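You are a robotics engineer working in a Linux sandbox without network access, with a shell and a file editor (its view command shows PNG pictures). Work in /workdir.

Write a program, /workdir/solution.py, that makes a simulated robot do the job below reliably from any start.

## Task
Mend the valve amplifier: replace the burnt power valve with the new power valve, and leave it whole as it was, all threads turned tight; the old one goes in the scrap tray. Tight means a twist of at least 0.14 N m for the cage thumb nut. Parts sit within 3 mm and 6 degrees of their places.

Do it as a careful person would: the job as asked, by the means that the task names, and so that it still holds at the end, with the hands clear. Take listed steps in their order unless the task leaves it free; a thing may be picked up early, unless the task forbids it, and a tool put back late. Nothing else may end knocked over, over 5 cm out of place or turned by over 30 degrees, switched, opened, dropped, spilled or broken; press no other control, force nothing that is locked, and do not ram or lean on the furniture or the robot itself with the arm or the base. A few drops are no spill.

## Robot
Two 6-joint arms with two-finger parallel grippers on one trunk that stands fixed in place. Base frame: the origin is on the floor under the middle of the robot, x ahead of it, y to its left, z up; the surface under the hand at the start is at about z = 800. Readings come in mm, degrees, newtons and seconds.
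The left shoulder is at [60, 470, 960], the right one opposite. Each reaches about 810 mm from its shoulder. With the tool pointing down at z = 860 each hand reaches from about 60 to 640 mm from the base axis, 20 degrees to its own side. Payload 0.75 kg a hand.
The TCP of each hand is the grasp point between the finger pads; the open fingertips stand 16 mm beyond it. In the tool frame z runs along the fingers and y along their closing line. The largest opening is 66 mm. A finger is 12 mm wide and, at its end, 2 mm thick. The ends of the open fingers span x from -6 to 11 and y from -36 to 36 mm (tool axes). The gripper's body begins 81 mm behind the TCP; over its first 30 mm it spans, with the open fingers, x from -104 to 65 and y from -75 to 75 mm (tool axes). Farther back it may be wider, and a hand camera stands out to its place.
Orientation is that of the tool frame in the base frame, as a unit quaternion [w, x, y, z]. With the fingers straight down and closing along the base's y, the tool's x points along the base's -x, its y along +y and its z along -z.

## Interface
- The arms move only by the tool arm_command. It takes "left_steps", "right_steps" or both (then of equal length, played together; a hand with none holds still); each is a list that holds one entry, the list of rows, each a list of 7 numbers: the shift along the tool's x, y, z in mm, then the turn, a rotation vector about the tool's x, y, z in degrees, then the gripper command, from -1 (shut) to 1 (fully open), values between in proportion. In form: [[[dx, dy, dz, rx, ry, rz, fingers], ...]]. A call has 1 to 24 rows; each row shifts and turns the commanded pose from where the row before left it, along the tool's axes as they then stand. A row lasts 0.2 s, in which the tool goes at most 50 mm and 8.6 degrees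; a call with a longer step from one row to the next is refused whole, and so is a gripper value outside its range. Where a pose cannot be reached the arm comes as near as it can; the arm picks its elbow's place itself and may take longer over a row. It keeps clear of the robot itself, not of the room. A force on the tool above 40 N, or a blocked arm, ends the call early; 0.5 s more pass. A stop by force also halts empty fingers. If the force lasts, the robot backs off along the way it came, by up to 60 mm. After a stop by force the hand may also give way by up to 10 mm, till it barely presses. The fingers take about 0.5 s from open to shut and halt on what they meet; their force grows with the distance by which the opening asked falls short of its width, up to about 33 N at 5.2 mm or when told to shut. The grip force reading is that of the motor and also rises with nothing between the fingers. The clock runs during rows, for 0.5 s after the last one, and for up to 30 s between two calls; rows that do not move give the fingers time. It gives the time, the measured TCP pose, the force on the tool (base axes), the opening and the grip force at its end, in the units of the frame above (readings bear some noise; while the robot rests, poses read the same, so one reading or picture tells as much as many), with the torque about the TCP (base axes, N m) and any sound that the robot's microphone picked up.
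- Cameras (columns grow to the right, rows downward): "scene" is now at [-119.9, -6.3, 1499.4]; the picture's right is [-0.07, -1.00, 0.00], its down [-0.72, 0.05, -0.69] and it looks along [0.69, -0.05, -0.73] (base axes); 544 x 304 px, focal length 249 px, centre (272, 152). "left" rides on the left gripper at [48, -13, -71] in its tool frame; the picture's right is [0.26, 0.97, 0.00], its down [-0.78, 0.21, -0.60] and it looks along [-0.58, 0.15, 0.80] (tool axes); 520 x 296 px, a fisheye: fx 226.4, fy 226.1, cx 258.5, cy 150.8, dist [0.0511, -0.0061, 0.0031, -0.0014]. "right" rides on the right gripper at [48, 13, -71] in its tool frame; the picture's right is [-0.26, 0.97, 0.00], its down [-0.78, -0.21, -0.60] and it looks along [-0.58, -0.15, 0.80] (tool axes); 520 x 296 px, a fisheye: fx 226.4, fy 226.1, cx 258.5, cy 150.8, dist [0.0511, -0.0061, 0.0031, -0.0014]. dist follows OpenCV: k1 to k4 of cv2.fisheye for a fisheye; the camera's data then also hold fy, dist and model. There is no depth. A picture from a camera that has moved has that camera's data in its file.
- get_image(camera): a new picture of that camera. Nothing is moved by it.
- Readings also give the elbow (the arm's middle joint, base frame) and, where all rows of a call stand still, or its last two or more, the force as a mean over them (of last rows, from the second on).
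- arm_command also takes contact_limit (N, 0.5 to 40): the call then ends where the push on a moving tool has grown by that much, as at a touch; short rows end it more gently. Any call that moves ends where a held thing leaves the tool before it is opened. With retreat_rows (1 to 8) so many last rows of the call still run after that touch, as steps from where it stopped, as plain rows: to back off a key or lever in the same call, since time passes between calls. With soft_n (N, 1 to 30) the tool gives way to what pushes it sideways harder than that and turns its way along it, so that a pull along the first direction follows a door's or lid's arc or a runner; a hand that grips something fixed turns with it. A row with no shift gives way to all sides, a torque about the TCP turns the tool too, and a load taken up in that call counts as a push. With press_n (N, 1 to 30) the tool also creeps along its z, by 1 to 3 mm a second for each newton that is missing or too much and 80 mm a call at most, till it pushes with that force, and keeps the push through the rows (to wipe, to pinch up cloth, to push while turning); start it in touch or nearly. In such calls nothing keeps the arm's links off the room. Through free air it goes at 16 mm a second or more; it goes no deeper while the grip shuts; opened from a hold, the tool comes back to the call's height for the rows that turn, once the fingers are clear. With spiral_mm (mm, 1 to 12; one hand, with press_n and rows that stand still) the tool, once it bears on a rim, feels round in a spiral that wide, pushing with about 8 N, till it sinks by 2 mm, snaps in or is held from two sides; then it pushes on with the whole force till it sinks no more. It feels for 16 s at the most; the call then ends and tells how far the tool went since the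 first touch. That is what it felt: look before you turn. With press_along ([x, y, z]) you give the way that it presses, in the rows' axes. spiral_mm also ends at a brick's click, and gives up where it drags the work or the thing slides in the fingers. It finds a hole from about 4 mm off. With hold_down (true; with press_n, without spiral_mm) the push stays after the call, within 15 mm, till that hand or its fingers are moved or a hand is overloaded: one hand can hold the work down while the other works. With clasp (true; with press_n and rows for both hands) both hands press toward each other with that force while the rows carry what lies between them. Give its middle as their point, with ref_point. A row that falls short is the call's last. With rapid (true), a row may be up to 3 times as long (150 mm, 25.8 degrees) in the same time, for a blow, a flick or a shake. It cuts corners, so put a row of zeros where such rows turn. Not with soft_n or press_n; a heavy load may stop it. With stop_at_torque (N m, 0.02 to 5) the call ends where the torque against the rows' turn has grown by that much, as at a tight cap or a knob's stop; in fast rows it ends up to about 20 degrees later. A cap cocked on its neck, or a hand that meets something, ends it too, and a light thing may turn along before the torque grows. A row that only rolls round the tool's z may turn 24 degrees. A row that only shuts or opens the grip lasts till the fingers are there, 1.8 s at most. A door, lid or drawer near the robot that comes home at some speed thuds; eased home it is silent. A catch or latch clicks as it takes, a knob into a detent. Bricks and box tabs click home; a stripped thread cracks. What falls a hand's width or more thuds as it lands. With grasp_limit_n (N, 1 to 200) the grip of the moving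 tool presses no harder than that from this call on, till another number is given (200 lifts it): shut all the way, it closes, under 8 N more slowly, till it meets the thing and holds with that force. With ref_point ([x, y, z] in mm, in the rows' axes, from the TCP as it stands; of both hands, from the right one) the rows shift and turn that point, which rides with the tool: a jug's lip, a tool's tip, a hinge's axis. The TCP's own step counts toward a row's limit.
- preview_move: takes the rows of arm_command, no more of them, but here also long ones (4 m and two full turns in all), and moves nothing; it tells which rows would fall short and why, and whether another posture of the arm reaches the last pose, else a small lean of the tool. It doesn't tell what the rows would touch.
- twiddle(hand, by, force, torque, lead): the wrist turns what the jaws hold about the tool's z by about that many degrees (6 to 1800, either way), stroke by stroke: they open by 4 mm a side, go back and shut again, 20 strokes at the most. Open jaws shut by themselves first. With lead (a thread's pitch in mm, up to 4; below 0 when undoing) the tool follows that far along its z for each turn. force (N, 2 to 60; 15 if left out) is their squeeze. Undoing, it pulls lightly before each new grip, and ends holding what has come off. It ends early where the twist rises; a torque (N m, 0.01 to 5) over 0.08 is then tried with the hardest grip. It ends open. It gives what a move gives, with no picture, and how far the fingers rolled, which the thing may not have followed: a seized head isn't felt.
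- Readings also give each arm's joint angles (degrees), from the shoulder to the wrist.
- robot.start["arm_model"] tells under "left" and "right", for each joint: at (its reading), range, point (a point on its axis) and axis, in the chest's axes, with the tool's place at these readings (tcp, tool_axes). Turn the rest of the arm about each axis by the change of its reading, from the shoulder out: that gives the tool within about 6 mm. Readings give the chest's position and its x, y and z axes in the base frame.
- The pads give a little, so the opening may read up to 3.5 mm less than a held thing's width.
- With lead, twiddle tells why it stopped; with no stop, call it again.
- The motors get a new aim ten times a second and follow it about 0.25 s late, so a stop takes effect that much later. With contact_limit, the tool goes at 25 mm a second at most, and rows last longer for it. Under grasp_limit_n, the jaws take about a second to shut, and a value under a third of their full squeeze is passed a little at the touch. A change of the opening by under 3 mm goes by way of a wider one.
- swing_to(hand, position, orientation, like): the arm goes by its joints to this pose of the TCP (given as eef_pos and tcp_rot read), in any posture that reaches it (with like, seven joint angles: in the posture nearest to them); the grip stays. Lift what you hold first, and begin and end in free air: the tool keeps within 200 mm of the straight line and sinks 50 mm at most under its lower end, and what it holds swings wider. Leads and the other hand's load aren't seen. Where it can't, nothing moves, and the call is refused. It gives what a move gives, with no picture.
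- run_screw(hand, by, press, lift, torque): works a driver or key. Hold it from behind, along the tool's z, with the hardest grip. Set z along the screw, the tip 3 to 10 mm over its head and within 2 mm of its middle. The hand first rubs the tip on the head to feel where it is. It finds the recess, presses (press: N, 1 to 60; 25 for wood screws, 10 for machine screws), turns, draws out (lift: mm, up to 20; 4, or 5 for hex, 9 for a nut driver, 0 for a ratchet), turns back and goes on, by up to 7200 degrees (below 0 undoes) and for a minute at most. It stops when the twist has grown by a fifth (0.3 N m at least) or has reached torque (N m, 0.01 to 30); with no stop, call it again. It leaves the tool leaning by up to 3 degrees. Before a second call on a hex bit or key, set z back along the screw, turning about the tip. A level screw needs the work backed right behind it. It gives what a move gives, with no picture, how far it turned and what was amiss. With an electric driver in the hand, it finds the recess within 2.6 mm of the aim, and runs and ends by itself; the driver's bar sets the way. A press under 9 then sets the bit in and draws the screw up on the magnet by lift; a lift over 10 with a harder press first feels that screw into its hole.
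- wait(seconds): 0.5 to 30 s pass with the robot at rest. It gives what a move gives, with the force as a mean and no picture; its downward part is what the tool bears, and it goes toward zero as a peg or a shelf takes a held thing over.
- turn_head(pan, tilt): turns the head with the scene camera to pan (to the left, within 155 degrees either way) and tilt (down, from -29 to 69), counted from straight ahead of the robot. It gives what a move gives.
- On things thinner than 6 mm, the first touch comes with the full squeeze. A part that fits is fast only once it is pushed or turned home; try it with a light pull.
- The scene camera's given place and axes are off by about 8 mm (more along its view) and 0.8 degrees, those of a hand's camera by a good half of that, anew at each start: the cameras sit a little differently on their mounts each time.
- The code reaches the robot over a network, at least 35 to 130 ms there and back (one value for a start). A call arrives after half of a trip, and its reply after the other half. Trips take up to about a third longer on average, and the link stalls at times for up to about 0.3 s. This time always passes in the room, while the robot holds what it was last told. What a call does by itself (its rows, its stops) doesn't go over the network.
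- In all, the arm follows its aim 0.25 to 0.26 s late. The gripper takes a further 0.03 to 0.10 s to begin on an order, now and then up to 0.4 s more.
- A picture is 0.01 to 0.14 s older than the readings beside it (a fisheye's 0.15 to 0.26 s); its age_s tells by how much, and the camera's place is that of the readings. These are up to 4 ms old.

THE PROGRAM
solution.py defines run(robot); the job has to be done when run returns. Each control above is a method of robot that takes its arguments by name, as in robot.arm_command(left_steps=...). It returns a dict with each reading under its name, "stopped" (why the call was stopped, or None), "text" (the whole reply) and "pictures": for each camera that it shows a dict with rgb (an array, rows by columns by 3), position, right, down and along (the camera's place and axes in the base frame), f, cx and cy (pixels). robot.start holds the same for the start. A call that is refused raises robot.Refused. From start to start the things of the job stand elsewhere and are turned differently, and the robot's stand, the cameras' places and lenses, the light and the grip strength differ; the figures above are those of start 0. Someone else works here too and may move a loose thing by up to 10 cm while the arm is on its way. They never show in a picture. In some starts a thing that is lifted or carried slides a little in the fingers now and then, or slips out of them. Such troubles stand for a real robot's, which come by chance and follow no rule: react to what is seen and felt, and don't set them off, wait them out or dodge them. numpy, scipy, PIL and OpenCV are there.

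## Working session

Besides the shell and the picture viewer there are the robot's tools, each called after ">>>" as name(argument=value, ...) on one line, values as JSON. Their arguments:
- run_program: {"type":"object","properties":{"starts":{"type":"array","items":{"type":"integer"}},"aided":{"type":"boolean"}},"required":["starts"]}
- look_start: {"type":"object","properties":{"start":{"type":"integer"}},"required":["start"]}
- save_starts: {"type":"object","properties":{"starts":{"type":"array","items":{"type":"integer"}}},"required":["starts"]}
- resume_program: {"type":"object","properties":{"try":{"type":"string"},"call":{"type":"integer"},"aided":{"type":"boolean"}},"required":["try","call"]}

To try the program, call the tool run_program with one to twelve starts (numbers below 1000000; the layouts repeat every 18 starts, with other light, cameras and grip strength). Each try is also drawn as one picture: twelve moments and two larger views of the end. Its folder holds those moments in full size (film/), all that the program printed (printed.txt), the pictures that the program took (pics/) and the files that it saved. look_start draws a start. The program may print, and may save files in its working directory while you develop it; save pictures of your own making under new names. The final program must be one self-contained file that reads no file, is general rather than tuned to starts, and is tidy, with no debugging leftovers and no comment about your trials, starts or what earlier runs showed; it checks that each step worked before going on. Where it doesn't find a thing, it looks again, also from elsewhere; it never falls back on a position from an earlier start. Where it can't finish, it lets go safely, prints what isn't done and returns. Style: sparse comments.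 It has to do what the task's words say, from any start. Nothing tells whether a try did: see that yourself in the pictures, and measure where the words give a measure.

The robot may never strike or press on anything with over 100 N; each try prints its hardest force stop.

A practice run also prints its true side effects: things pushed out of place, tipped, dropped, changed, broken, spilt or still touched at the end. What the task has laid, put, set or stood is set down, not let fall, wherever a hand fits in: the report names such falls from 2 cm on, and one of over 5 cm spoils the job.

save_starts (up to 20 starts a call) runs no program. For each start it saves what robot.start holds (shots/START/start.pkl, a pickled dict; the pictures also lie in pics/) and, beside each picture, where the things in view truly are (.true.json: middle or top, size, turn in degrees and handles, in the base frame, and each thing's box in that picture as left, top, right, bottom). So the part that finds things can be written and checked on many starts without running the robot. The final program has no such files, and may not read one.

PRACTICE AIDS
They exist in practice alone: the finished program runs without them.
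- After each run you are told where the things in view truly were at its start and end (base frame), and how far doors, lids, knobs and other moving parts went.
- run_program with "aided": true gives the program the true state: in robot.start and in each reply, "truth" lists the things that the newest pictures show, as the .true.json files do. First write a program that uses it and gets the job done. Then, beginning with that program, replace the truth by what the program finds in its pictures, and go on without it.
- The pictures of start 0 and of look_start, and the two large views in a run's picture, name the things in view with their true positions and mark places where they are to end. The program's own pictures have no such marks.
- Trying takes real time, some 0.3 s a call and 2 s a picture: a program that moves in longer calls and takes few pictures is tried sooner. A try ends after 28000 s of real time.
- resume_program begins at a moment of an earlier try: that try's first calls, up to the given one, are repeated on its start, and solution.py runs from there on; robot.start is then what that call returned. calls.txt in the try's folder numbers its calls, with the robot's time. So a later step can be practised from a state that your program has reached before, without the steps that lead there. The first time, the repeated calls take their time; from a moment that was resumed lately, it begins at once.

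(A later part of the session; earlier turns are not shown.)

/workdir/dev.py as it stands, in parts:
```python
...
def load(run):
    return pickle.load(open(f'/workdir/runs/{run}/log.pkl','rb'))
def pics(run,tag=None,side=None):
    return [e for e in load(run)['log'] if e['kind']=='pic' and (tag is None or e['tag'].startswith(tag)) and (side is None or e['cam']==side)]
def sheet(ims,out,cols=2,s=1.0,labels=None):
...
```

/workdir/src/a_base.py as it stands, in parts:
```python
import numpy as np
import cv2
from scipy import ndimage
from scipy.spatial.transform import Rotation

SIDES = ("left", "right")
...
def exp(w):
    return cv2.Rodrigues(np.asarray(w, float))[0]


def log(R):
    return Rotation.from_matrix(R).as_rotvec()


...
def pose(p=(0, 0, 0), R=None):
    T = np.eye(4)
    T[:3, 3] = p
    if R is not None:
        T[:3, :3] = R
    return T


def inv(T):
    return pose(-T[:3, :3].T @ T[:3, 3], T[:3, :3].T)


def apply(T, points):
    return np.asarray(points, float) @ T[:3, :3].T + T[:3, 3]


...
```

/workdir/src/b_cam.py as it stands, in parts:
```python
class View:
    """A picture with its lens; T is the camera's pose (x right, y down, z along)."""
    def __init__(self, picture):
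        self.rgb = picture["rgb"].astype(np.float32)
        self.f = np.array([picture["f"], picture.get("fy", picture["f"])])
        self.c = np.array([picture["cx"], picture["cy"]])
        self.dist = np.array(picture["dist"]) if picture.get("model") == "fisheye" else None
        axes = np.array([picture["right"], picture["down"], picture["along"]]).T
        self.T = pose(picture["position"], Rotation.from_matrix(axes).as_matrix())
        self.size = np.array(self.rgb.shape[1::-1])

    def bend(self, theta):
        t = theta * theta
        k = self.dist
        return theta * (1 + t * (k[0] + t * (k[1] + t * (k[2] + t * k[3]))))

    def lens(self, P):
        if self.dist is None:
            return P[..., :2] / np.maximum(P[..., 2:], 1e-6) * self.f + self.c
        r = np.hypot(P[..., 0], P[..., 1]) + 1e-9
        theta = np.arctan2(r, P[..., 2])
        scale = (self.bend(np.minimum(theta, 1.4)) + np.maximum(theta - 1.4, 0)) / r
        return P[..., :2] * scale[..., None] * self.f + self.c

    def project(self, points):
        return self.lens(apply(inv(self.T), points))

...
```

```bash
cd /workdir; cat > src/c_fit.py <<'E'


# Surface colours as bounds on (log brightness, log red/green, log blue/green), with bare wood at (0, 0.3, -0.4).
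COLOURS = {
    "blue": ((-1.5, -1.2, 0.02), (0.3, -0.2, 0.7)),
    "cream": ((-0.9, -0.08, -0.36), (1.0, 0.16, 0.0)),
    "wood": ((-0.9, 0.17, -0.62), (0.6, 0.5, -0.22)),
    "dark": ((-4.0, -0.2, -0.25), (-0.6, 0.22, 0.3)),
    "brass": ((-1.1, 0.08, -1.5), (0.7, 0.5, -0.55)),
    "red": ((-2.2, 0.6, -0.4), (0.0, 2.0, 0.3)),
    "white": ((-0.5, -0.1, -0.15), (1.0, 0.1, 0.2)),
}
NAMES = list(COLOURS)
SOFTNESS = np.array([0.2, 0.07, 0.07], np.float32)


def tones(rgb):
    l = np.log(rgb + 12.0)
    return np.stack([l[..., 1], l[..., 0] - l[..., 1], l[..., 2] - l[..., 1]], -1)


def likeness(tone, low, high):
    excess = np.maximum(np.maximum(low - tone, tone - high), 0) / SOFTNESS
    return np.exp(-0.5 * (excess ** 2).sum(-1))


def wood_tone(rgb):
    """The tone of the bench, which fills most of any picture taken downward."""
    t = tones(cv2.blur(rgb, (3, 3))[::2, ::2]).reshape(-1, 3)
    t = t[(t[:, 0] > 4.1) & (t[:, 0] < 5.45) & (t[:, 1] - t[:, 2] > 0.38) & (t[:, 1] < 0.6) & (t[:, 2] > -0.85)]
    return np.median(t, 0) if len(t) > 300 else None


class Solid:
    """The convex hull of some points, grown by a radius."""

    def __init__(self, points, colour, radius=0.0, weight=1.0):
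        self.points, self.colour, self.radius, self.weight = np.array(points, float), colour, radius, weight
        planes = ConvexHull(self.points).equations
        self.planes = planes[np.unique(planes.round(4), axis=0, return_index=True)[1]]

    def at(self, T):
        other = copy.copy(self)
        other.points, other.planes = apply(T, self.points), self.planes @ inv(T)
        return other

    def hit(self, eye, rays):
        gap = self.planes[:, :3] @ eye + self.planes[:, 3] - 0.6 * self.radius
        slope = rays @ self.planes[:, :3].T
        t = -gap / np.where(slope == 0, 1e-12, slope)
        near, far = np.where(slope < 0, t, 0).max(1), np.where(slope >= 0, t, np.inf).min(1)
        return np.where(near < far, near, np.inf)

    def outline(self, eye, step):
        """Points of the silhouette, about step radians apart, and their outward normals."""
        d = self.points - eye
        face = self.planes[np.argmax(self.planes[:, :3] @ eye + self.planes[:, 3]), :3]
        depth = -d @ face
        if depth.min() < 0.5:
            return np.zeros((0, 3)), np.zeros((0, 3))
        across = np.linalg.svd(face[None])[2][1:]
        a = d[ConvexHull(d @ across.T / depth[:, None]).vertices]
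        b = np.roll(a, -1, 0)
        normals = np.cross(a, b)
        arcs = np.arctan2(np.linalg.norm(normals, axis=1), (a * b).sum(1))
        normals /= np.linalg.norm(normals, axis=1, keepdims=True) + 1e-12
        normals *= -np.sign((normals @ d.mean(0)).sum())
        ends = np.cumsum(arcs)
        s = np.arange(step / 2, ends[-1], step)
        k = np.searchsorted(ends, s)
        before, after = s - ends[k] + arcs[k], ends[k] - s
        wa, wb = np.sin(after) / np.linalg.norm(a[k], axis=1), np.sin(before) / np.linalg.norm(b[k], axis=1)
        P = (a[k] * wa[:, None] + b[k] * wb[:, None]) / (wa + wb)[:, None]
        sharp = (normals * np.roll(normals, 1, 0)).sum(1) < 0.8
        keep = ~(sharp[k] & (before < 0.007)) & ~(np.roll(sharp, -1)[k] & (after < 0.007))
        return (eye + P + self.radius * normals[k])[keep], normals[k][keep]


def box(x, y, z, colour, radius=0.0, weight=1.0):
    spans = [(a + radius, b - radius) for a, b in (x, y, z)]
    return Solid(list(itertools.product(*spans)), colour, radius, weight)


def ring(r, z, x=0.0, y=0.0, n=24):
    a = np.arange(n) * 2 * np.pi / n
    return np.c_[x + r * np.cos(a), y + r * np.sin(a), np.full(n, float(z))]


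def drum(r, z, colour, x=0.0, y=0.0, weight=1.0):
    return Solid(np.vstack([ring(r, h, x, y) for h in z]), colour, 0.0, weight)


def placed(solids, T):
    return [s.at(T) for s in solids]


def sample(image, pixels):
    flat = pixels.reshape(len(pixels), -1, 2).astype(np.float32)
    return cv2.remap(image, flat, None, cv2.INTER_LINEAR, borderMode=cv2.BORDER_REPLICATE).reshape(pixels.shape[:-1] + image.shape[2:])


Edges = namedtuple("Edges", "points normals inner outer weight owner")


def visible_edges(view, solids, others, spacing=4.0):
    """Silhouette points of the solids that nothing hides, with the colours on their two sides."""
    eye, pixel = view.T[:3, 3], 1 / view.f[0]
    found = [s.outline(eye, spacing * pixel) if s.weight else (np.zeros((0, 3)),) * 2 for s in solids]
    P, N = (np.vstack(part) for part in zip(*found))
    owner = np.repeat(np.arange(len(solids)), [len(p) for p, _ in found])
    keep = view.shows(view.project(P))
    P, N, owner = P[keep], N[keep], owner[keep]
    distance = np.linalg.norm(P - eye, axis=1)
    rays = (P - eye) / distance[:, None]
    everything, index = solids + others, np.arange(len(P))
    probes = np.vstack([rays - 2 * pixel * N, rays + 2.5 * pixel * N])
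    depth = np.array([s.hit(eye, probes) for s in everything]).reshape(len(everything), 2, len(P))
    depth[owner, 0, index] = np.minimum(depth[owner, 0, index], distance) - 0.3
    depth[owner, 1, index] = np.inf
    colours = np.array([NAMES.index(s.colour) if s.colour else -1 for s in everything])
    behind = depth[:, 1].min(0)
    inner, outer = colours[owner], np.where(np.isfinite(behind), colours[depth[:, 1].argmin(0)], -1)
    keep = (depth[:, 0].argmin(0) == owner) & (behind > distance - 6) & (inner != outer)
    weight = np.array([s.weight for s in solids])[owner]
    return Edges(*(a[keep] for a in (P, N, inner, outer, weight, owner)))


def profiles(view, edges, steps):
    reach = np.linalg.norm(edges.points - view.T[:3, 3], axis=1) / view.f[0]
    return view.project(edges.points[:, None] + edges.normals[:, None] * (reach[:, None] * steps)[..., None])


def fits_colours(view, edges, inside, outside):
    low, high = (np.array([c[i] for c in COLOURS.values()], np.float32)[:, None] for i in (0, 1))
    a = likeness(inside, low[edges.inner], high[edges.inner])
    same = likeness(outside, low[edges.inner], high[edges.inner])
    b = np.where(edges.outer[:, None] < 0, 0.7, likeness(outside, low[edges.outer], high[edges.outer]))
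    return a * np.maximum(b, 0.25) * (1 - 0.85 * same)


def find_edges(view, edges, span):
    """How many pixels outward each edge really lies, and how well it shows."""
    steps = np.arange(-span - 2.5, span + 2.6, 0.5)
    pixels = profiles(view, edges, steps)
    colour = sample(view.smooth, pixels)
    tone = tones(colour) - view.cast
    change = np.linalg.norm(colour[:, 6:-4] - colour[:, 4:-6], axis=2)
    level = colour[:, 5:-5].sum(2) / 3 + 25
    peak = np.zeros(change.shape, bool)
    peak[:, 1:-1] = (change[:, 1:-1] >= change[:, :-2]) & (change[:, 1:-1] > change[:, 2:])
    quality = peak * fits_colours(view, edges, tone[:, :-10], tone[:, 10:]) * np.clip(change / level / 0.12, 0, 1) ** 2
    quality *= view.shows(pixels[:, 5:-5])
    k = np.clip(np.argmax(quality * np.sqrt(change) * np.exp(-0.5 * (steps[5:-5] / span) ** 2), 1), 1, change.shape[1] - 2)
    i = np.arange(len(k))
    a, b, c = change[i, k - 1], change[i, k], change[i, k + 1]
    return steps[5:-5][k] + 0.5 * np.clip(0.5 * (a - c) / np.minimum(a - 2 * b + c, -1e-6), -1, 1), quality[i, k]


def twist(x, pivot):
    R = exp(x[3:])
    return pose(pivot + x[:3] - R @ pivot, R)


def edge_rows(view, edges, pivot):
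    scale = view.f[0] / np.linalg.norm(edges.points - view.T[:3, 3], axis=1)
    return np.c_[edges.normals, np.cross(edges.points - pivot, edges.normals)] * scale[:, None]


def spread(mm, degrees, R=np.eye(3)):
    """A covariance of small moves, given along the axes R."""
    B = np.kron(np.eye(2), R) * np.r_[np.broadcast_to(mm, 3), np.radians(np.broadcast_to(degrees, 3))]
    return B @ B.T


Fit = namedtuple("Fit", "T share count cov")


def fit(scenes, solids, T0, pivot, prior, spans=(8, 5, 3, 2.5), start=None):
    """Moves the solids from the pose T0 onto their edges in the scenes, each a view with the other solids in it."""
    stiffness = np.linalg.inv(prior)
    D = np.eye(4) if start is None else start @ inv(T0)
    x = np.r_[apply(D, pivot) - pivot, log(D[:3, :3])]
    for span in spans:
        body = placed(solids, twist(x, pivot) @ T0)
        rows = []
        for view, others in scenes:
            edges = visible_edges(view, body, others)
            if len(edges.points):
                rows.append(np.c_[edge_rows(view, edges, pivot + x[:3]), np.array(find_edges(view, edges, span)).T, edges.weight])
        if not rows:
            return Fit(T0, 0.0, 0, prior)
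        rows = np.vstack(rows)
        J, offset, quality, weight = rows[:, :6], rows[:, 6], rows[:, 7], rows[:, 8]
        step = np.zeros(6)
        for width in np.geomspace(span, max(0.5, span / 6), 6):
            w = weight * quality / (1 + ((offset - J @ step) / width) ** 2) ** 2 / max(1.0, span / 3) ** 2
            H = J.T @ (J * w[:, None]) + stiffness
            step = np.linalg.solve(H, J.T @ (w * offset) - stiffness @ x)
        x = np.r_[x[:3] + step[:3], log(exp(step[3:]) @ exp(x[3:]))]
    good = (np.abs(offset - J @ step) < 1.0) & (quality > 0.2)
    return Fit(twist(x, pivot) @ T0, good.mean(), int(good.sum()), np.linalg.inv(H))


def best_shift(view, solids, others, span):
    """The turn of the camera's rays that best lays the edges on their colours."""
    edges = visible_edges(view, solids, others, 8.0)
    if len(edges.points) < 8:
        return np.eye(4), 0.0
    grid = np.arange(-span, span + 1, 2.5)
    turns = np.array([(a, b, c) for a in grid for b in grid for c in (-12, 0, 12)[span < 15:3 - (span < 15)]]) / view.f[0]
    local = apply(inv(view.T), edges.points)
    normals = edges.normals @ view.T[:3, :3] * np.linalg.norm(local, axis=1, keepdims=True) * 2.5 / view.f[0]
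    turn = Rotation.from_rotvec(turns).as_matrix()
    inside, outside = (view.lens(np.einsum("kij,nj->nki", turn, local + s * normals)) for s in (-1, 1))
    score = fits_colours(view, edges, *(tones(sample(view.smooth, p)) - view.cast for p in (inside, outside)))
    score = (score * view.shows(inside) * edges.weight[:, None]).mean(0)
    return view.T @ pose(R=turn[score.argmax()]) @ inv(view.T), score.max()
E
python3 - <<'E'
s=open('/workdir/src/a_base.py').read()
s=s.replace("import numpy as np\nimport cv2\nfrom scipy import ndimage\n","import copy\nimport itertools\nfrom collections import namedtuple\n\nimport cv2\nimport numpy as np\nfrom scipy import ndimage\nfrom scipy.spatial import ConvexHull\n")
open('/workdir/src/a_base.py','w').write(s)
s=open('/workdir/src/b_cam.py').read()
s=s.replace("""        self.size = np.array(self.rgb.shape[1::-1])
""","""        self.size = np.array(self.rgb.shape[1::-1])
        self.smooth = cv2.GaussianBlur(self.rgb, (0, 0), 0.7)
        wood = wood_tone(self.rgb)
        self.cast = np.float32((4.9, 0, 0) if wood is None else wood - (0, 0.3, -0.4))

    def shows(self, pixels):
        inside = ((pixels > 2) & (pixels < self.size - 3)).all(-1)
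        return inside if self.dist is None else inside & (((pixels - self.c) ** 2).sum(-1) < (1.1 * self.f[0]) ** 2)
""")
open('/workdir/src/b_cam.py','w').write(s)
E
cat >> dev.py <<'E'
def overlay(g,view,solids,others=[],s=3,span=3,gamma=0.7,box=None):
    im=(255*(view.rgb/255)**gamma).astype(np.uint8)
    o=cv2.resize(im,None,fx=s,fy=s,interpolation=cv2.INTER_CUBIC)
    e=g['visible_edges'](view,solids,others)
    if len(e.points):
        off,q=g['find_edges'](view,e,span)
        for p,a,b in zip(view.project(e.points),off,q):
            c=(0,255,0) if b>0.2 and abs(a)<1 else (255,160,0) if b>0.2 else (255,0,255)
            cv2.circle(o,(int(((p[0]+.5)*s-.5)*8),int(((p[1]+.5)*s-.5)*8)),8,c,-1,cv2.LINE_AA,3)
    if box is not None:
        l,t,r,b=[int(x*s) for x in box]; o=o[max(t,0):b,max(l,0):r]
    return o
def src(*names):
    return ''.join(open(f'/workdir/src/{n}.py').read() for n in names)
E
cat > fingerfit.py <<'E'
from dev import *
exec(src('a_base','b_cam','c_fit'))
def fingers(w,p):
    a,b,c,d,e,g,bx,bz,br,y1,y2,zt=p
    out=[]
    for s in (-1,1):
        m=np.array([1,s,1]); o=np.array([0,s*w/2,0])
        P=np.array([[a,0,zt],[b,0,zt],[a,c,zt],[b,c,zt],[d,0,-54],[e,0,-54],[d,g,-54],[e,g,-54]])
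        B=np.vstack([ring(br,h,bx,bz,16) for h in (y1,y2)])[:,[0,2,1]]
        K=np.array(list(itertools.product((-20,bx+br-3),(y1,y2),(-80,bz-3))))
        out+=[Solid(P*m+o,'dark'),Solid(B*m+o,'dark',weight=0.5),Solid(K*m+o,'dark',weight=0)]
    return out
p0=np.array([3,-5,1,12,-20,24,14,-56,9,6,22,16.])
if __name__=='__main__':
    Q=pics('005_start14','finger','left'); ims=[]
    for e in (Q[5],Q[2],Q[4]):
        v=View(e['pic']); M=inv(e['T'])@v.T; M[:3,3]+=[0,-5,-10]; v.T=M
        ims.append(overlay(globals(),v,fingers(e['opening'],p0),s=1.7))
    e=pics('005_start0','finger','left')[5];v=View(e['pic']); M=inv(e['T'])@v.T; v.T=M
    ims.append(overlay(globals(),v,fingers(e['opening'],p0),s=1.7))
    sheet(ims,'a.png',2)
E
python3 fingerfit.py
```

```text
(no output)
```

View /workdir/tmp/a.png

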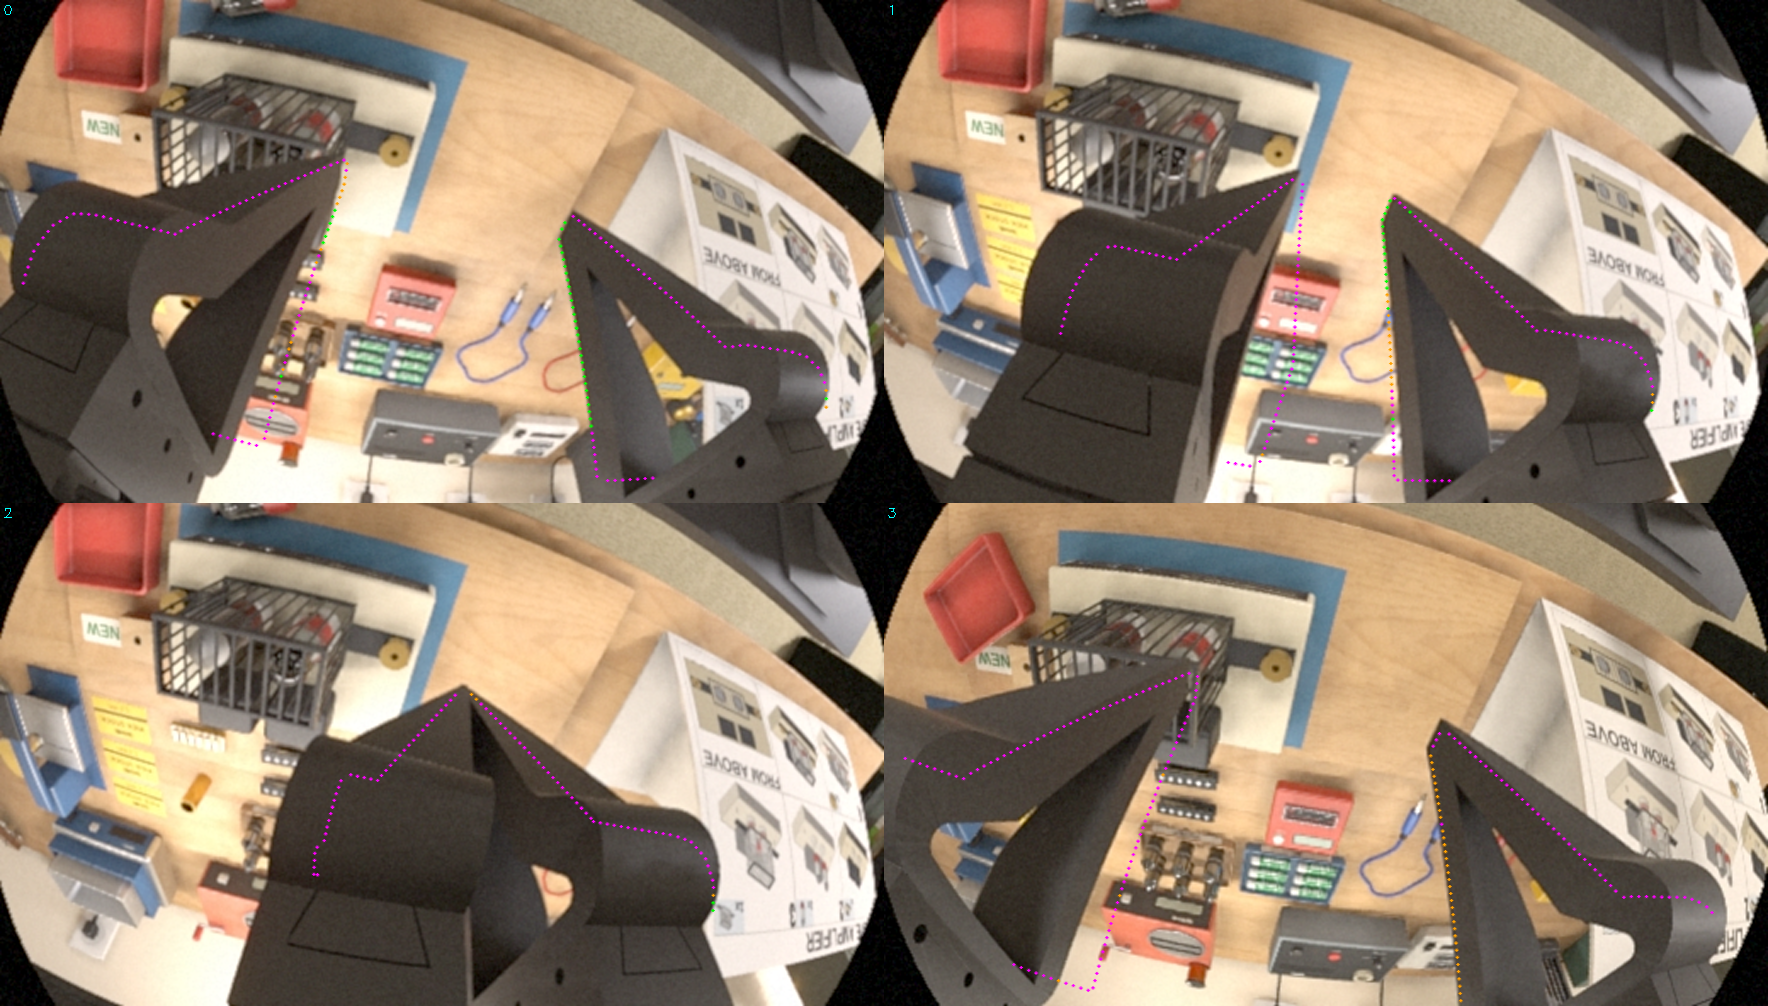

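```bash
cd /workdir; cat > shapefit.py <<'E'
# joint fit of shape parameters and group poses
import numpy as np
from scipy.spatial import cKDTree
def shapefit(g,build,p,sig,groups,spans,verbose=True):
    """groups: dicts(T0,pivot,prior,x,scenes=[(view,arg,others)]); build(p,arg)->solids"""
    p=np.array(p,float); p00=p.copy(); n=len(p); free=[i for i in range(n) if sig[i]>0]
    for span in spans:
        Hs=np.diag(1/np.array(sig)[free]**2); bs=Hs@(p00-p)[free]; keep=[]; res=[]
        cache={}
        for G in groups:
            x=G.setdefault('x',np.zeros(6)); T=g['twist'](x,G['pivot'])@G['T0']; A=[];B=[];O=[];W=[]
            for view,arg,others in G['scenes']:
                if arg not in cache:
                    cache[arg]=[build(p,arg)]+[build(p+0.3*np.eye(n)[i],arg) for i in free]
                base=cache[arg][0]; body=g['placed'](base,T)
                e=g['visible_edges'](view,body,others(T) if callable(others) else others)
                if len(e.points)==0: continue
                off,q=g['find_edges'](view,e,span); eye=view.T[:3,3]
                ray=(e.points-eye)/np.linalg.norm(e.points-eye,axis=1)[:,None]
                Jp=np.zeros((len(off),len(free)))
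                for c in range(len(free)):
                    for k,s in enumerate(cache[arg][c+1]):
                        m=e.owner==k
                        if not m.any() or (s.radius==base[k].radius and np.array_equal(s.points,base[k].points)): continue
                        P,N=s.at(T).outline(eye,1.5/view.f[0])
                        if len(P)==0: continue
                        r=(P-eye)/np.linalg.norm(P-eye,axis=1)[:,None]; j=cKDTree(r).query(ray[m])[1]
                        Jp[m,c]=((r[j]-ray[m])*N[j]).sum(1)*view.f[0]/0.3*((N[j]*e.normals[m]).sum(1)>0.95)
                A.append(g['edge_rows'](view,e,G['pivot']+x[:3]));B.append(Jp);O.append(off);W.append(q*e.weight)
            if not A: continue
            A,B,O,W=np.vstack(A),np.vstack(B),np.concatenate(O),np.concatenate(W)
            w=W/(1+(O/max(0.6,span/2))**2)**2/max(1,span/3)**2
            S=np.linalg.inv(G['prior']); Hxx=A.T@(A*w[:,None])+S; Hxp=A.T@(B*w[:,None]); bx=A.T@(w*O)-S@x
            K=np.linalg.inv(Hxx); Hs+=B.T@(B*w[:,None])-Hxp.T@K@Hxp; bs+=B.T@(w*O)-Hxp.T@K@bx
            keep.append((G,K,bx,Hxp)); res.append(O[W>0.3]); G['rms']=np.median(np.abs(O[W>0.3])) if (W>0.3).any() else 9; G['n']=(W>0.3).sum()
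        d=np.linalg.solve(Hs,bs); p[free]+=d
        for G,K,bx,Hxp in keep:
            s=K@(bx-Hxp@d); G['x']=np.r_[G['x'][:3]+s[:3],g['log'](g['exp'](s[3:])@g['exp'](G['x'][3:]))]
        r=np.concatenate(res)
        if verbose: print(span,len(r),'med %.2f'%np.median(np.abs(r)),p.round(1))
    sd=np.zeros(n); sd[free]=np.sqrt(np.diag(np.linalg.inv(Hs)))
    return p,sd
E
cat > fingerfit.py <<'E'
from dev import *
from shapefit import shapefit
exec(src('a_base','b_cam','c_fit'))
def fingers(p,w):
    a,b,c,d,e,g,bx,bz,br,y1,y2,zt,ie,dw,b2,e2=p
    out=[]
    for s in (-1,1):
        m=np.array([1,s,1]); o=np.array([0,s*(w/2+dw),0])
        P=np.array([[a,0,zt],[b,0,zt],[a,c,zt],[b,c,zt],[d,ie,-54],[e,ie,-54],[d,g,-54],[e,g,-54]])
        B=np.vstack([ring(br,h,bx,bz,32) for h in (y1,y2)])[:,[0,2,1]]
        K=np.array(list(itertools.product((-26,bx+br-3),(ie,y2+1),(-80,-45))))
        K=np.array([[x,y,z] for x,z in ((bx+br-2,-80),(bx+br-2,bz-2),(e-3,-44),(e-3,-80)) for y in (ie-1,y2+2)])
        out+=[Solid(P*m+o,'dark'),Solid(B*m+o,'dark',weight=0.5),Solid(K*m+o,'dark',weight=0)]
    return out
p0=np.array([3.5,-5,1,19,-20,26,14,-53,10,7,23,16.,4,0,0,0])
sig=[3,3,2,5,5,5,5,5,3,3,3,0.3,4,0.5,0,0]
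if __name__=='__main__':
    groups=[]
    for s in (0,14,16):
        for sd in SIDES:
            st=load(f'005_start{s}')['start']; Tq=Rotation.from_quat(np.roll(st[sd+'_tcp_rot'],-1)).as_matrix(); M=inv(pose(st[sd+'_eef_pos'],Tq))@View(st['pictures'][sd]).T
            sc=[]
            for e in pics(f'005_start{s}','finger',sd):
                v=View(e['pic']); v.T=M; sc.append((v,e['opening'],[]))
            G=dict(T0=np.eye(4),pivot=M[:3,3],prior=spread(5,0.5),scenes=sc,name=(s,sd))
            if (s,sd)==(14,'left'): G['x']=np.array([0,5,10.,0,0,0])
            groups.append(G)
    p,sd=shapefit(globals(),fingers,p0,sig,groups,[16,16,12,12,8,8,5,5,3,3,3,3])
    print(sd)
    for G in groups: print(G['name'],G['x'][:3],np.degrees(G['x'][3:]),G['rms'],G['n'])
    pickle.dump(p,open('tmp/fing.pkl','wb'))
    ims=[]
    for G,k in ((groups[2],5),(groups[2],2),(groups[1],5),(groups[5],3)):
        v,w,_=G['scenes'][k]; ims.append(overlay(globals(),v,placed(fingers(p,w),twist(G['x'],G['pivot'])),s=1.6))
    sheet(ims,'a.png',2)
E
time python3 fingerfit.py
```

```text
16 3448 med 5.51 [  4.6  -5.1   2.8  19.6 -25.3  27.9  14.  -51.7  10.2   6.7  24.2  16.    5.4  -0.1   0.    0. ]
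16 4157 med 2.24 [  5.1  -4.8   2.8  20.2 -28.2  28.2  15.2 -50.8   9.3   7.   24.4  16.    6.4   0.    0.    0. ]
12 4256 med 0.82 [  5.5  -4.4   2.2  20.6 -28.   28.8  15.8 -50.7   9.3   6.8  24.7  16.    6.4   0.    0.    0. ]
12 4448 med 0.48 [  5.8  -4.2   1.9  20.8 -28.   29.   15.9 -51.    9.6   6.6  24.7  16.    6.5   0.1   0.    0. ]
8 4287 med 0.35 [  6.   -3.9   1.5  20.9 -27.7  29.2  16.1 -51.1   9.5   6.5  24.6  15.9   6.4   0.1   0.    0. ]
8 4279 med 0.33 [  6.1  -3.8   1.2  20.8 -27.6  29.4  16.1 -51.2   9.6   6.5  24.7  15.9   6.4   0.1   0.    0. ]
5 4167 med 0.32 [  6.1  -3.8   1.2  20.7 -27.8  29.5  16.1 -51.2   9.5   6.5  24.8  15.8   6.4   0.1   0.    0. ]
5 4143 med 0.29 [  6.1  -3.8   1.1  20.7 -27.9  29.5  16.  -51.1   9.5   6.5  24.9  15.8   6.4   0.1   0.    0. ]
3 4005 med 0.28 [  6.1  -3.7   1.3  20.6 -28.2  29.6  15.9 -51.    9.5   6.6  25.1  15.8   6.6   0.1   0.    0. ]
3 3984 med 0.26 [  6.1  -3.7   1.4  20.6 -28.3  29.6  15.8 -50.9   9.6   6.7  25.3  15.8   6.6   0.1   0.    0. ]
3 3994 med 0.25 [  6.1  -3.7   1.5  20.6 -28.3  29.5  15.7 -50.9   9.6   6.7  25.4  15.8   6.6   0.1   0.    0. ]
3 3984 med 0.25 [  6.1  -3.7   1.5  20.6 -28.5  29.6  15.5 -50.7   9.7   6.7  25.5  15.9   6.7   0.1   0.    0. ]
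[0.24 0.26 0.22 0.29 0.41 0.3  0.41 0.31 0.29 0.11 0.13 0.25 0.12 0.05 0.   0.  ]
(0, 'left') [ 1.23 -2.54  0.07] [-0.13 -0.52  0.11] 0.19070719182491302 819
(0, 'right') [ 4.41 -3.87 -6.77] [ 0.42 -0.01 -0.86] 0.48011299781501293 187
(14, 'left') [-0.59  3.31  8.09] [-0.31 -0.02 -0.1 ] 0.23995596170425415 665
(14, 'right') [-4.31 -1.59  2.15] [-0.01  0.37 -0.03] 0.23879586160182953 783
(16, 'left') [4.2  1.78 0.98] [-0.43 -0.01 -0.09] 0.2420981377363205 773
(16, 'right') [ 2.07 -3.76  3.09] [ 0.55 -0.2   0.17] 0.25239135324954987 757
real	0m15.685s
user	0m15.190s
sys	0m0.532s
```

View /workdir/tmp/a.png

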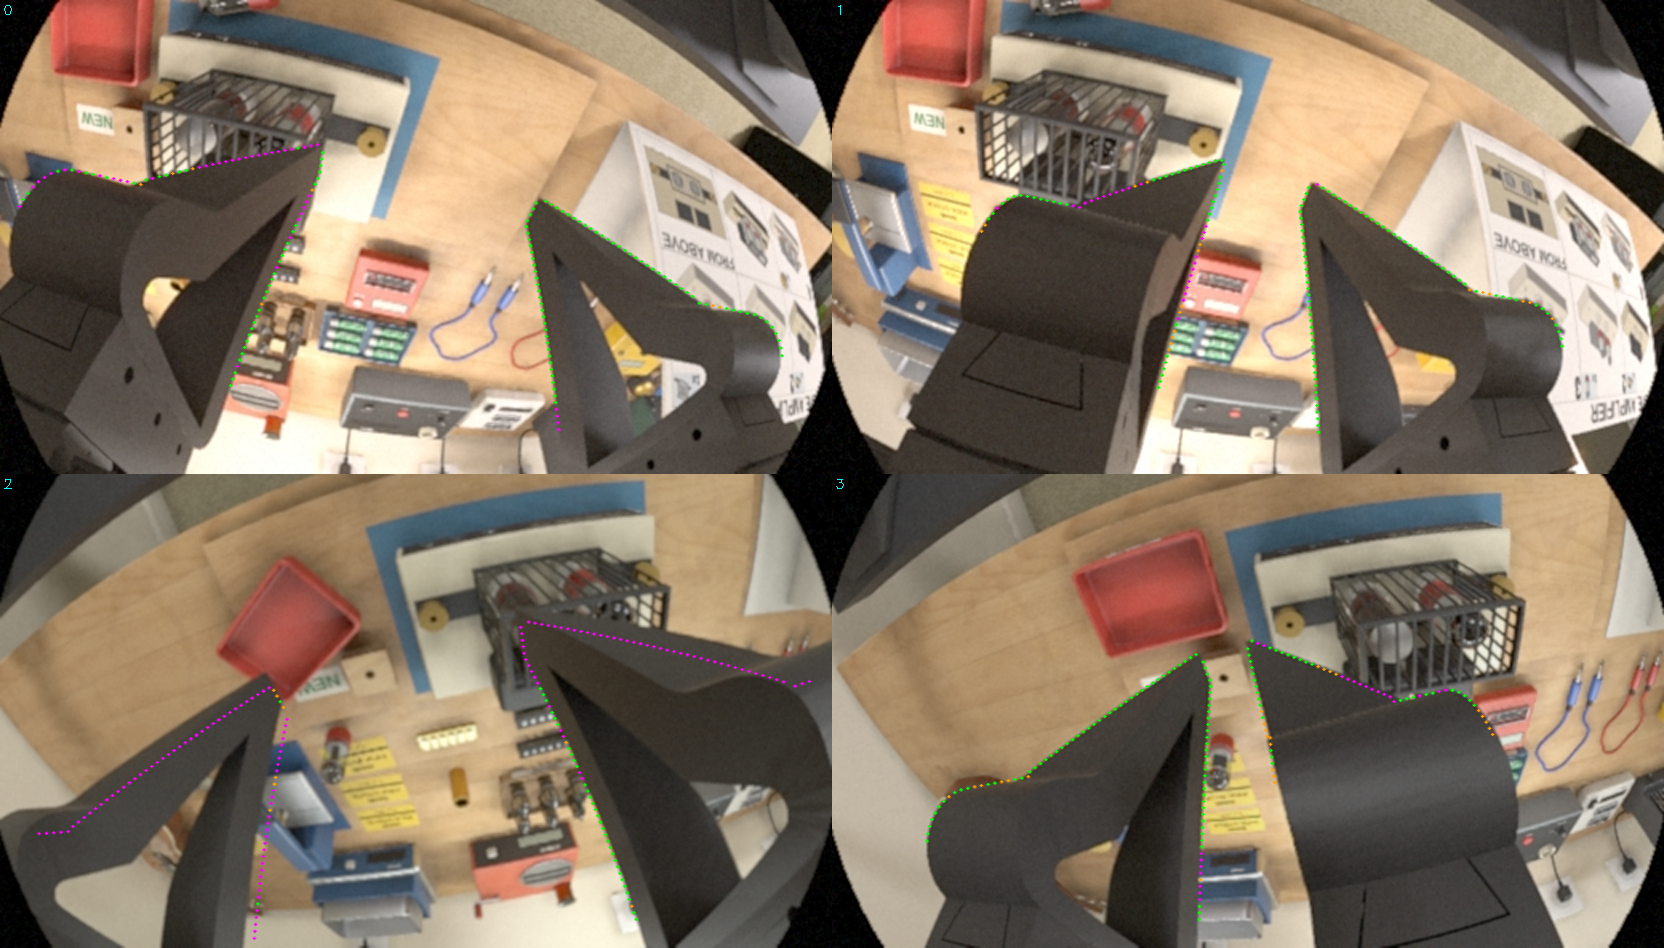

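```bash
cd /workdir; python3 - <<'E'
s=open('/workdir/src/c_fit.py').read()
s=s[:s.index('def best_shift')]+'''def best_move(view, solids, others, moves, pivot, gap=2.5):
    """Of many small moves about the pivot, the one that best lays the solids' edges on their colours."""
    edges = visible_edges(view, solids, others, 8.0)
    if len(edges.points) < 6:
        return np.eye(4), 0.0
    scores = []
    for chunk in np.array_split(moves, len(moves) // 1000 + 1):
        turn = view.T[:3, :3].T @ Rotation.from_rotvec(chunk[:, 3:]).as_matrix()
        shift = apply(inv(view.T), pivot + chunk[:, :3])
        points = profiles_3d(view, edges, np.array([-gap, gap])) - pivot
        inside, outside = (view.lens(np.einsum("kij,nj->nki", turn, points[:, s]) + shift) for s in (0, 1))
        score = fits_colours(view, edges, *(sample(view.tone, p) - view.cast for p in (inside, outside)))
        scores.append(np.average(score * view.shows(inside), 0, edges.weight))
    scores = np.concatenate(scores)
    return twist(moves[scores.argmax()], pivot), scores.max()


def lattice(spans, steps, R=np.eye(3)):
    """Moves on a grid: three shifts in mm and three turns in degrees, along the axes R."""
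    axes = [np.arange(-(a // b), a // b + 1) * b if a else [0.0] for a, b in zip(spans, steps)]
    grid = np.array(list(itertools.product(*axes)), float)
    return np.c_[grid[:, :3] @ R.T, np.radians(grid[:, 3:]) @ R.T]
'''
s=s.replace('''def profiles(view, edges, steps):
    reach = np.linalg.norm(edges.points - view.T[:3, 3], axis=1) / view.f[0]
    return view.project(edges.points[:, None] + edges.normals[:, None] * (reach[:, None] * steps)[..., None])
''','''def profiles_3d(view, edges, steps):
    reach = np.linalg.norm(edges.points - view.T[:3, 3], axis=1) / view.f[0]
    return edges.points[:, None] + edges.normals[:, None] * (reach[:, None] * steps)[..., None]
''').replace("pixels = profiles(view, edges, steps)","pixels = view.project(profiles_3d(view, edges, steps))")
open('/workdir/src/c_fit.py','w').write(s)
s=open('/workdir/src/b_cam.py').read()
s=s.replace("        wood = wood_tone","        self.tone = tones(self.smooth)\n        wood = wood_tone")
open('/workdir/src/b_cam.py','w').write(s)
E
cat > ampfit.py <<'E'
from dev import *
from shapefit import shapefit
import fingerfit
exec(src('a_base','b_cam','c_fit'))
pf=pickle.load(open('tmp/fing.pkl','rb'))
def FING(w): return fingerfit.fingers(pf,w)
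def amp(p,arg=0):
    m0,m1,my,mz,xf,xb,yh,top,r,t0,t1,ty0,ty1,tz,tr,hx,hy,cz,fw,fy,fz,nr,nz,py,pz0,pz1,px,nb=p
    S=[box((m0,m1),(-my,my),(mz-0.3,mz),'blue'),box((xf,xb),(-yh,yh),(809,top),'cream',r),box((xf-px,xf+1),(-py,py),(pz0,pz1),'dark')]
    for s in (-1,1):
        S+=[box((t0,t1),sorted((s*ty0,s*ty1)),(845,tz),'dark',tr),box((-fw,fw),sorted((s*50,s*fy)),(top,fz),'dark'),drum(nr,(nb,nz),'brass',0,88*s)]
    S+=[box((-hx,hx),(-hy,hy),(top,cz),'dark'),box((-105,115),(-270,270),(800,808.6),'wood',weight=0),box((-120,500),(-700,700),(780,800),None,weight=0)]
    return S
names='m0,m1,my,mz,xf,xb,yh,top,r,t0,t1,ty0,ty1,tz,tr,hx,hy,cz,fw,fy,fz,nr,nz,py,pz0,pz1,px,nb'.split(',')
p0=[-62,100,120,809.3,-45,85,105,853,3,35,80,3,47,899,4,26,52,947,9,100,857,11,871,100,815,847,0.5,858]
sig=[5,5,5,0.3,3,3,.3,1,2,8,8,3,8,1,2,.3,5,.5,3,.5,1,.5,.5,5,5,5,.5,3]
def mount(run,sd,verbose=False):
    st=load(run)['start']; Tq=Rotation.from_quat(np.roll(st[sd+'_tcp_rot'],-1)).as_matrix(); M=inv(pose(st[sd+'_eef_pos'],Tq))@View(st['pictures'][sd]).T
    sc=[]
    for e in pics(run,'',sd):
        if abs(e['opening']-66)<0.5 and len(sc)<4: v=View(e['pic']); v.T=M; sc.append((v,[]))
    D,s=best_move(sc[0][0],FING(66),[],lattice((9,9,15,0,0,0),(1.5,1.5,3,1,1,1),M[:3,:3]),M[:3,3],4)
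    f=fit(sc,FING(66),np.eye(4),M[:3,3],spread(5,0.5),start=D)
    if verbose: print(run,sd,D[:3,3],s,f.T[:3,3],f.share)
    return M,inv(f.T)@M
def dataset(runs,tags=('amp',)):
    out=[]
    for run in runs:
        c=np.array([t for t in (lambda t:t['things'] if isinstance(t,dict) else t)(load(run)['start']['truth']) if t['name']=='valve cage'][0]['centre']); c[2]=0
        for sd in SIDES:
            M0,M=mount(run,sd,True)
            for e in pics(run,'',sd):
                if e['tag'] not in tags: continue
                v=View(e['pic']); Tt=v.T@inv(M0); v.T=Tt@M
                out.append(dict(run=run,side=sd,view=v,T0=pose(c),tool=Tt,M=M,q=e['q'],qc=e['qc'],tag=e['tag'],others=placed(FING(e['opening']),Tt)))
    return out
if __name__=='__main__':
    D=dataset([f'005_start{s}' for s in (0,14,16)]); groups=[]
    for d in D:
        v=d['view']; piv=v.T[:3,3]
        m,s=best_move(v,placed(amp(p0),d['T0']),d['others'],lattice((0,0,0,8,8,4),(1,1,1,.8,.8,2),v.T[:3,:3]),piv,3.5)
        f=fit([(v,d['others'])],amp(p0),d['T0'],piv,spread(10,4),start=m@d['T0'],spans=(8,8,5,5))
        X=f.T@inv(d['T0']); x=np.r_[apply(X,piv)-piv,log(X[:3,:3])]
        if f.share>0.3: groups.append(dict(T0=d['T0'],pivot=piv,prior=spread(15,5),x=x,scenes=[(v,0,d['others'])],d=d))
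    print(len(D),len(groups))
    p,sd=shapefit(globals(),amp,p0,sig,groups,[8,6,4,4,3,3,2.5],False)
    print(' '.join('%s=%.1f(%.1f)'%t for t in zip(names,p,sd))); print(np.array([G['rms'] for G in groups]))
    pickle.dump(p,open('tmp/amp.pkl','wb'))
    sheet([overlay(globals(),G['scenes'][0][0],placed(amp(p),twist(G['x'],G['pivot'])@G['T0']),G['scenes'][0][2],s=2.4,box=(80,0,420,190)) for G in groups[3::11][:6]],'a.png',2)
E
time python3 ampfit.py
```

```text
005_start0 left [ 0.77 -1.76  0.9 ] 0.611805819761679 [ 0.58 -2.39 -0.25] 0.7263313609467456
005_start0 right [ 7.88 -4.13 -6.33] 0.5325133545058114 [ 7.5  -4.23 -4.77] 0.6124260355029586
005_start14 left [-0.35  3.2   6.6 ] 0.607172540094279 [-0.55  3.92  8.02] 0.6722560975609756
005_start14 right [-4.05 -1.08  0.63] 0.6200800976715982 [-3.82 -1.65  2.46] 0.6287878787878788
005_start16 left [ 4.83  1.83 -0.62] 0.6553224738895523 [4.32 2.49 0.85] 0.7350299401197605
005_start16 right [ 2.32 -4.04  0.89] 0.5757402715660771 [ 1.99 -4.73  2.76] 0.5838323353293413
76 76
m0=-69.7(0.1) m1=104.1(0.2) my=124.6(0.1) mz=809.0(0.2) xf=-46.4(0.1) xb=86.1(0.1) yh=104.8(0.1) top=852.7(0.2) r=4.2(0.2) t0=33.3(1.3) t1=81.6(0.1) ty0=4.4(0.2) ty1=51.3(0.1) tz=897.7(0.2) tr=5.7(0.2) hx=25.5(0.0) hy=51.4(0.1) cz=945.7(0.2) fw=10.6(0.1) fy=99.5(0.1) fz=856.4(0.3) nr=10.6(0.0) nz=870.8(0.2) py=99.6(0.2) pz0=813.0(0.3) pz1=847.2(0.2) px=-0.8(0.1) nb=860.2(0.2)
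[0.2  0.14 0.11 0.15 0.25 0.13 0.09 0.15 0.13 0.19 0.14 0.1  0.18 0.13 0.22 0.1  0.16 0.13 0.09 0.1  0.15 0.14 0.21 0.17 0.18 0.17 0.12 0.13 0.17 0.15 0.19 0.17 0.2  0.17 0.13 0.1  0.18 0.16 0.19
 0.22 0.21 0.23 0.27 0.25 0.13 0.27 0.2  0.18 0.15 0.13 0.28 0.19 0.13 0.16 0.13 0.11 0.09 0.15 0.14 0.17 0.1  0.13 0.19 0.17 0.17 0.11 0.17 0.18 0.18 0.11 0.14 0.18 0.12 0.12 0.15 0.16]
real	0m42.453s
user	0m36.957s
sys	0m1.355s
```

View /workdir/tmp/a.png

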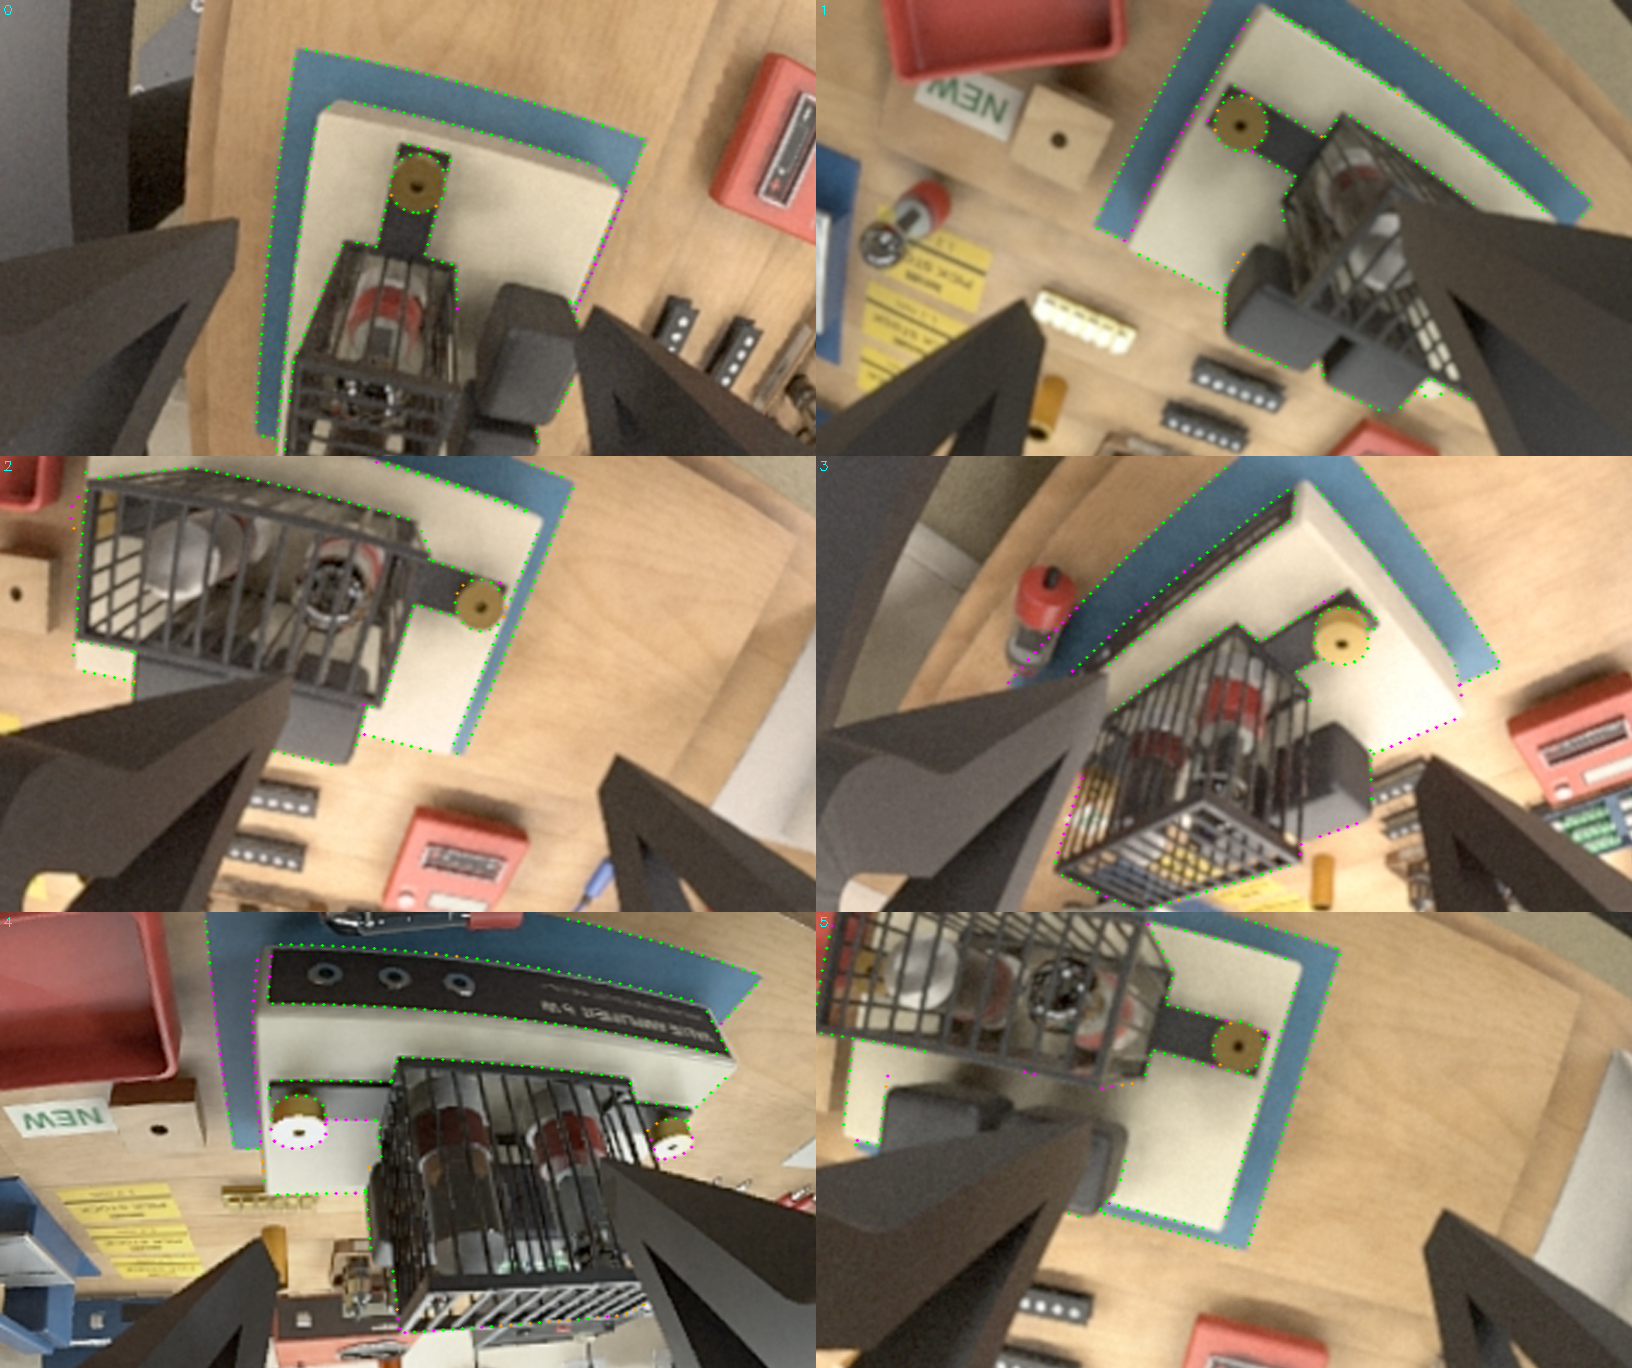

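```bash
cd /workdir; python3 - <<'E'
s=open('/workdir/src/c_fit.py').read()
s=s.replace('''    k = np.clip(np.argmax(quality * np.sqrt(change) * np.exp(-0.5 * (steps[5:-5] / span) ** 2), 1), 1, change.shape[1] - 2)
    i = np.arange(len(k))
    a, b, c = change[i, k - 1], change[i, k], change[i, k + 1]
    return steps[5:-5][k] + 0.5 * np.clip(0.5 * (a - c) / np.minimum(a - 2 * b + c, -1e-6), -1, 1), quality[i, k]
''','''    k = np.argmax(quality * np.sqrt(change) * np.exp(-0.5 * (steps[5:-5] / span) ** 2), 1)
    i = np.arange(len(k))
    light = sample(view.light, pixels[i[:, None], k[:, None] + np.arange(11)])
    rise = np.diff(light, axis=1)
    slope = np.maximum((rise * rise[:, 3:7].sum(1, keepdims=True)).sum(2), 0) + 1e-12
    slope = np.maximum(slope - 0.5 * slope.max(1, keepdims=True), 0)
    return steps[5:-5][k] + slope @ np.arange(-2.25, 2.3, 0.5) / slope.sum(1), quality[i, k]
''')
open('/workdir/src/c_fit.py','w').write(s)
s=open('/workdir/src/b_cam.py').read()
s=s.replace("        self.tone =","        self.light = cv2.GaussianBlur((self.rgb / 255) ** 2.2, (0, 0), 0.6)\n        self.tone =")
open('/workdir/src/b_cam.py','w').write(s)
s=open('ampfit.py').read()
s=s.replace("p0=[-62,100,120,809.3,-45,85,105,853,3,35,80,3,47,899,4,26,52,947,9,100,857,11,871,100,815,847,0.5,858]","p0=[-70,105,125,809.3,-46,86,105,853,3,34,82,4,52,899,5,26,52,947,11,100,857,11,871,100,813,847,0.,858]").replace("    sheet(","    0 and sheet(").replace("; print(np.array([G['rms'] for G in groups]))","; print(np.mean([G['rms'] for G in groups]))").replace("mount(run,sd,True)","mount(run,sd)")
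open('ampfit.py','w').write(s)
E
python3 ampfit.py
```

```text
76 76
m0=-70.2(0.1) m1=104.5(0.2) my=125.0(0.1) mz=808.9(0.2) xf=-46.1(0.1) xb=85.9(0.2) yh=104.4(0.1) top=852.3(0.2) r=3.5(0.3) t0=33.6(1.3) t1=81.9(0.1) ty0=4.1(0.2) ty1=51.7(0.1) tz=897.8(0.2) tr=6.0(0.2) hx=25.7(0.0) hy=51.6(0.1) cz=946.0(0.2) fw=11.0(0.1) fy=99.8(0.1) fz=856.2(0.3) nr=10.7(0.1) nz=870.8(0.2) py=99.8(0.2) pz0=813.4(0.3) pz1=847.3(0.2) px=-0.2(0.2) nb=860.6(0.2)
0.15282647236844227
```

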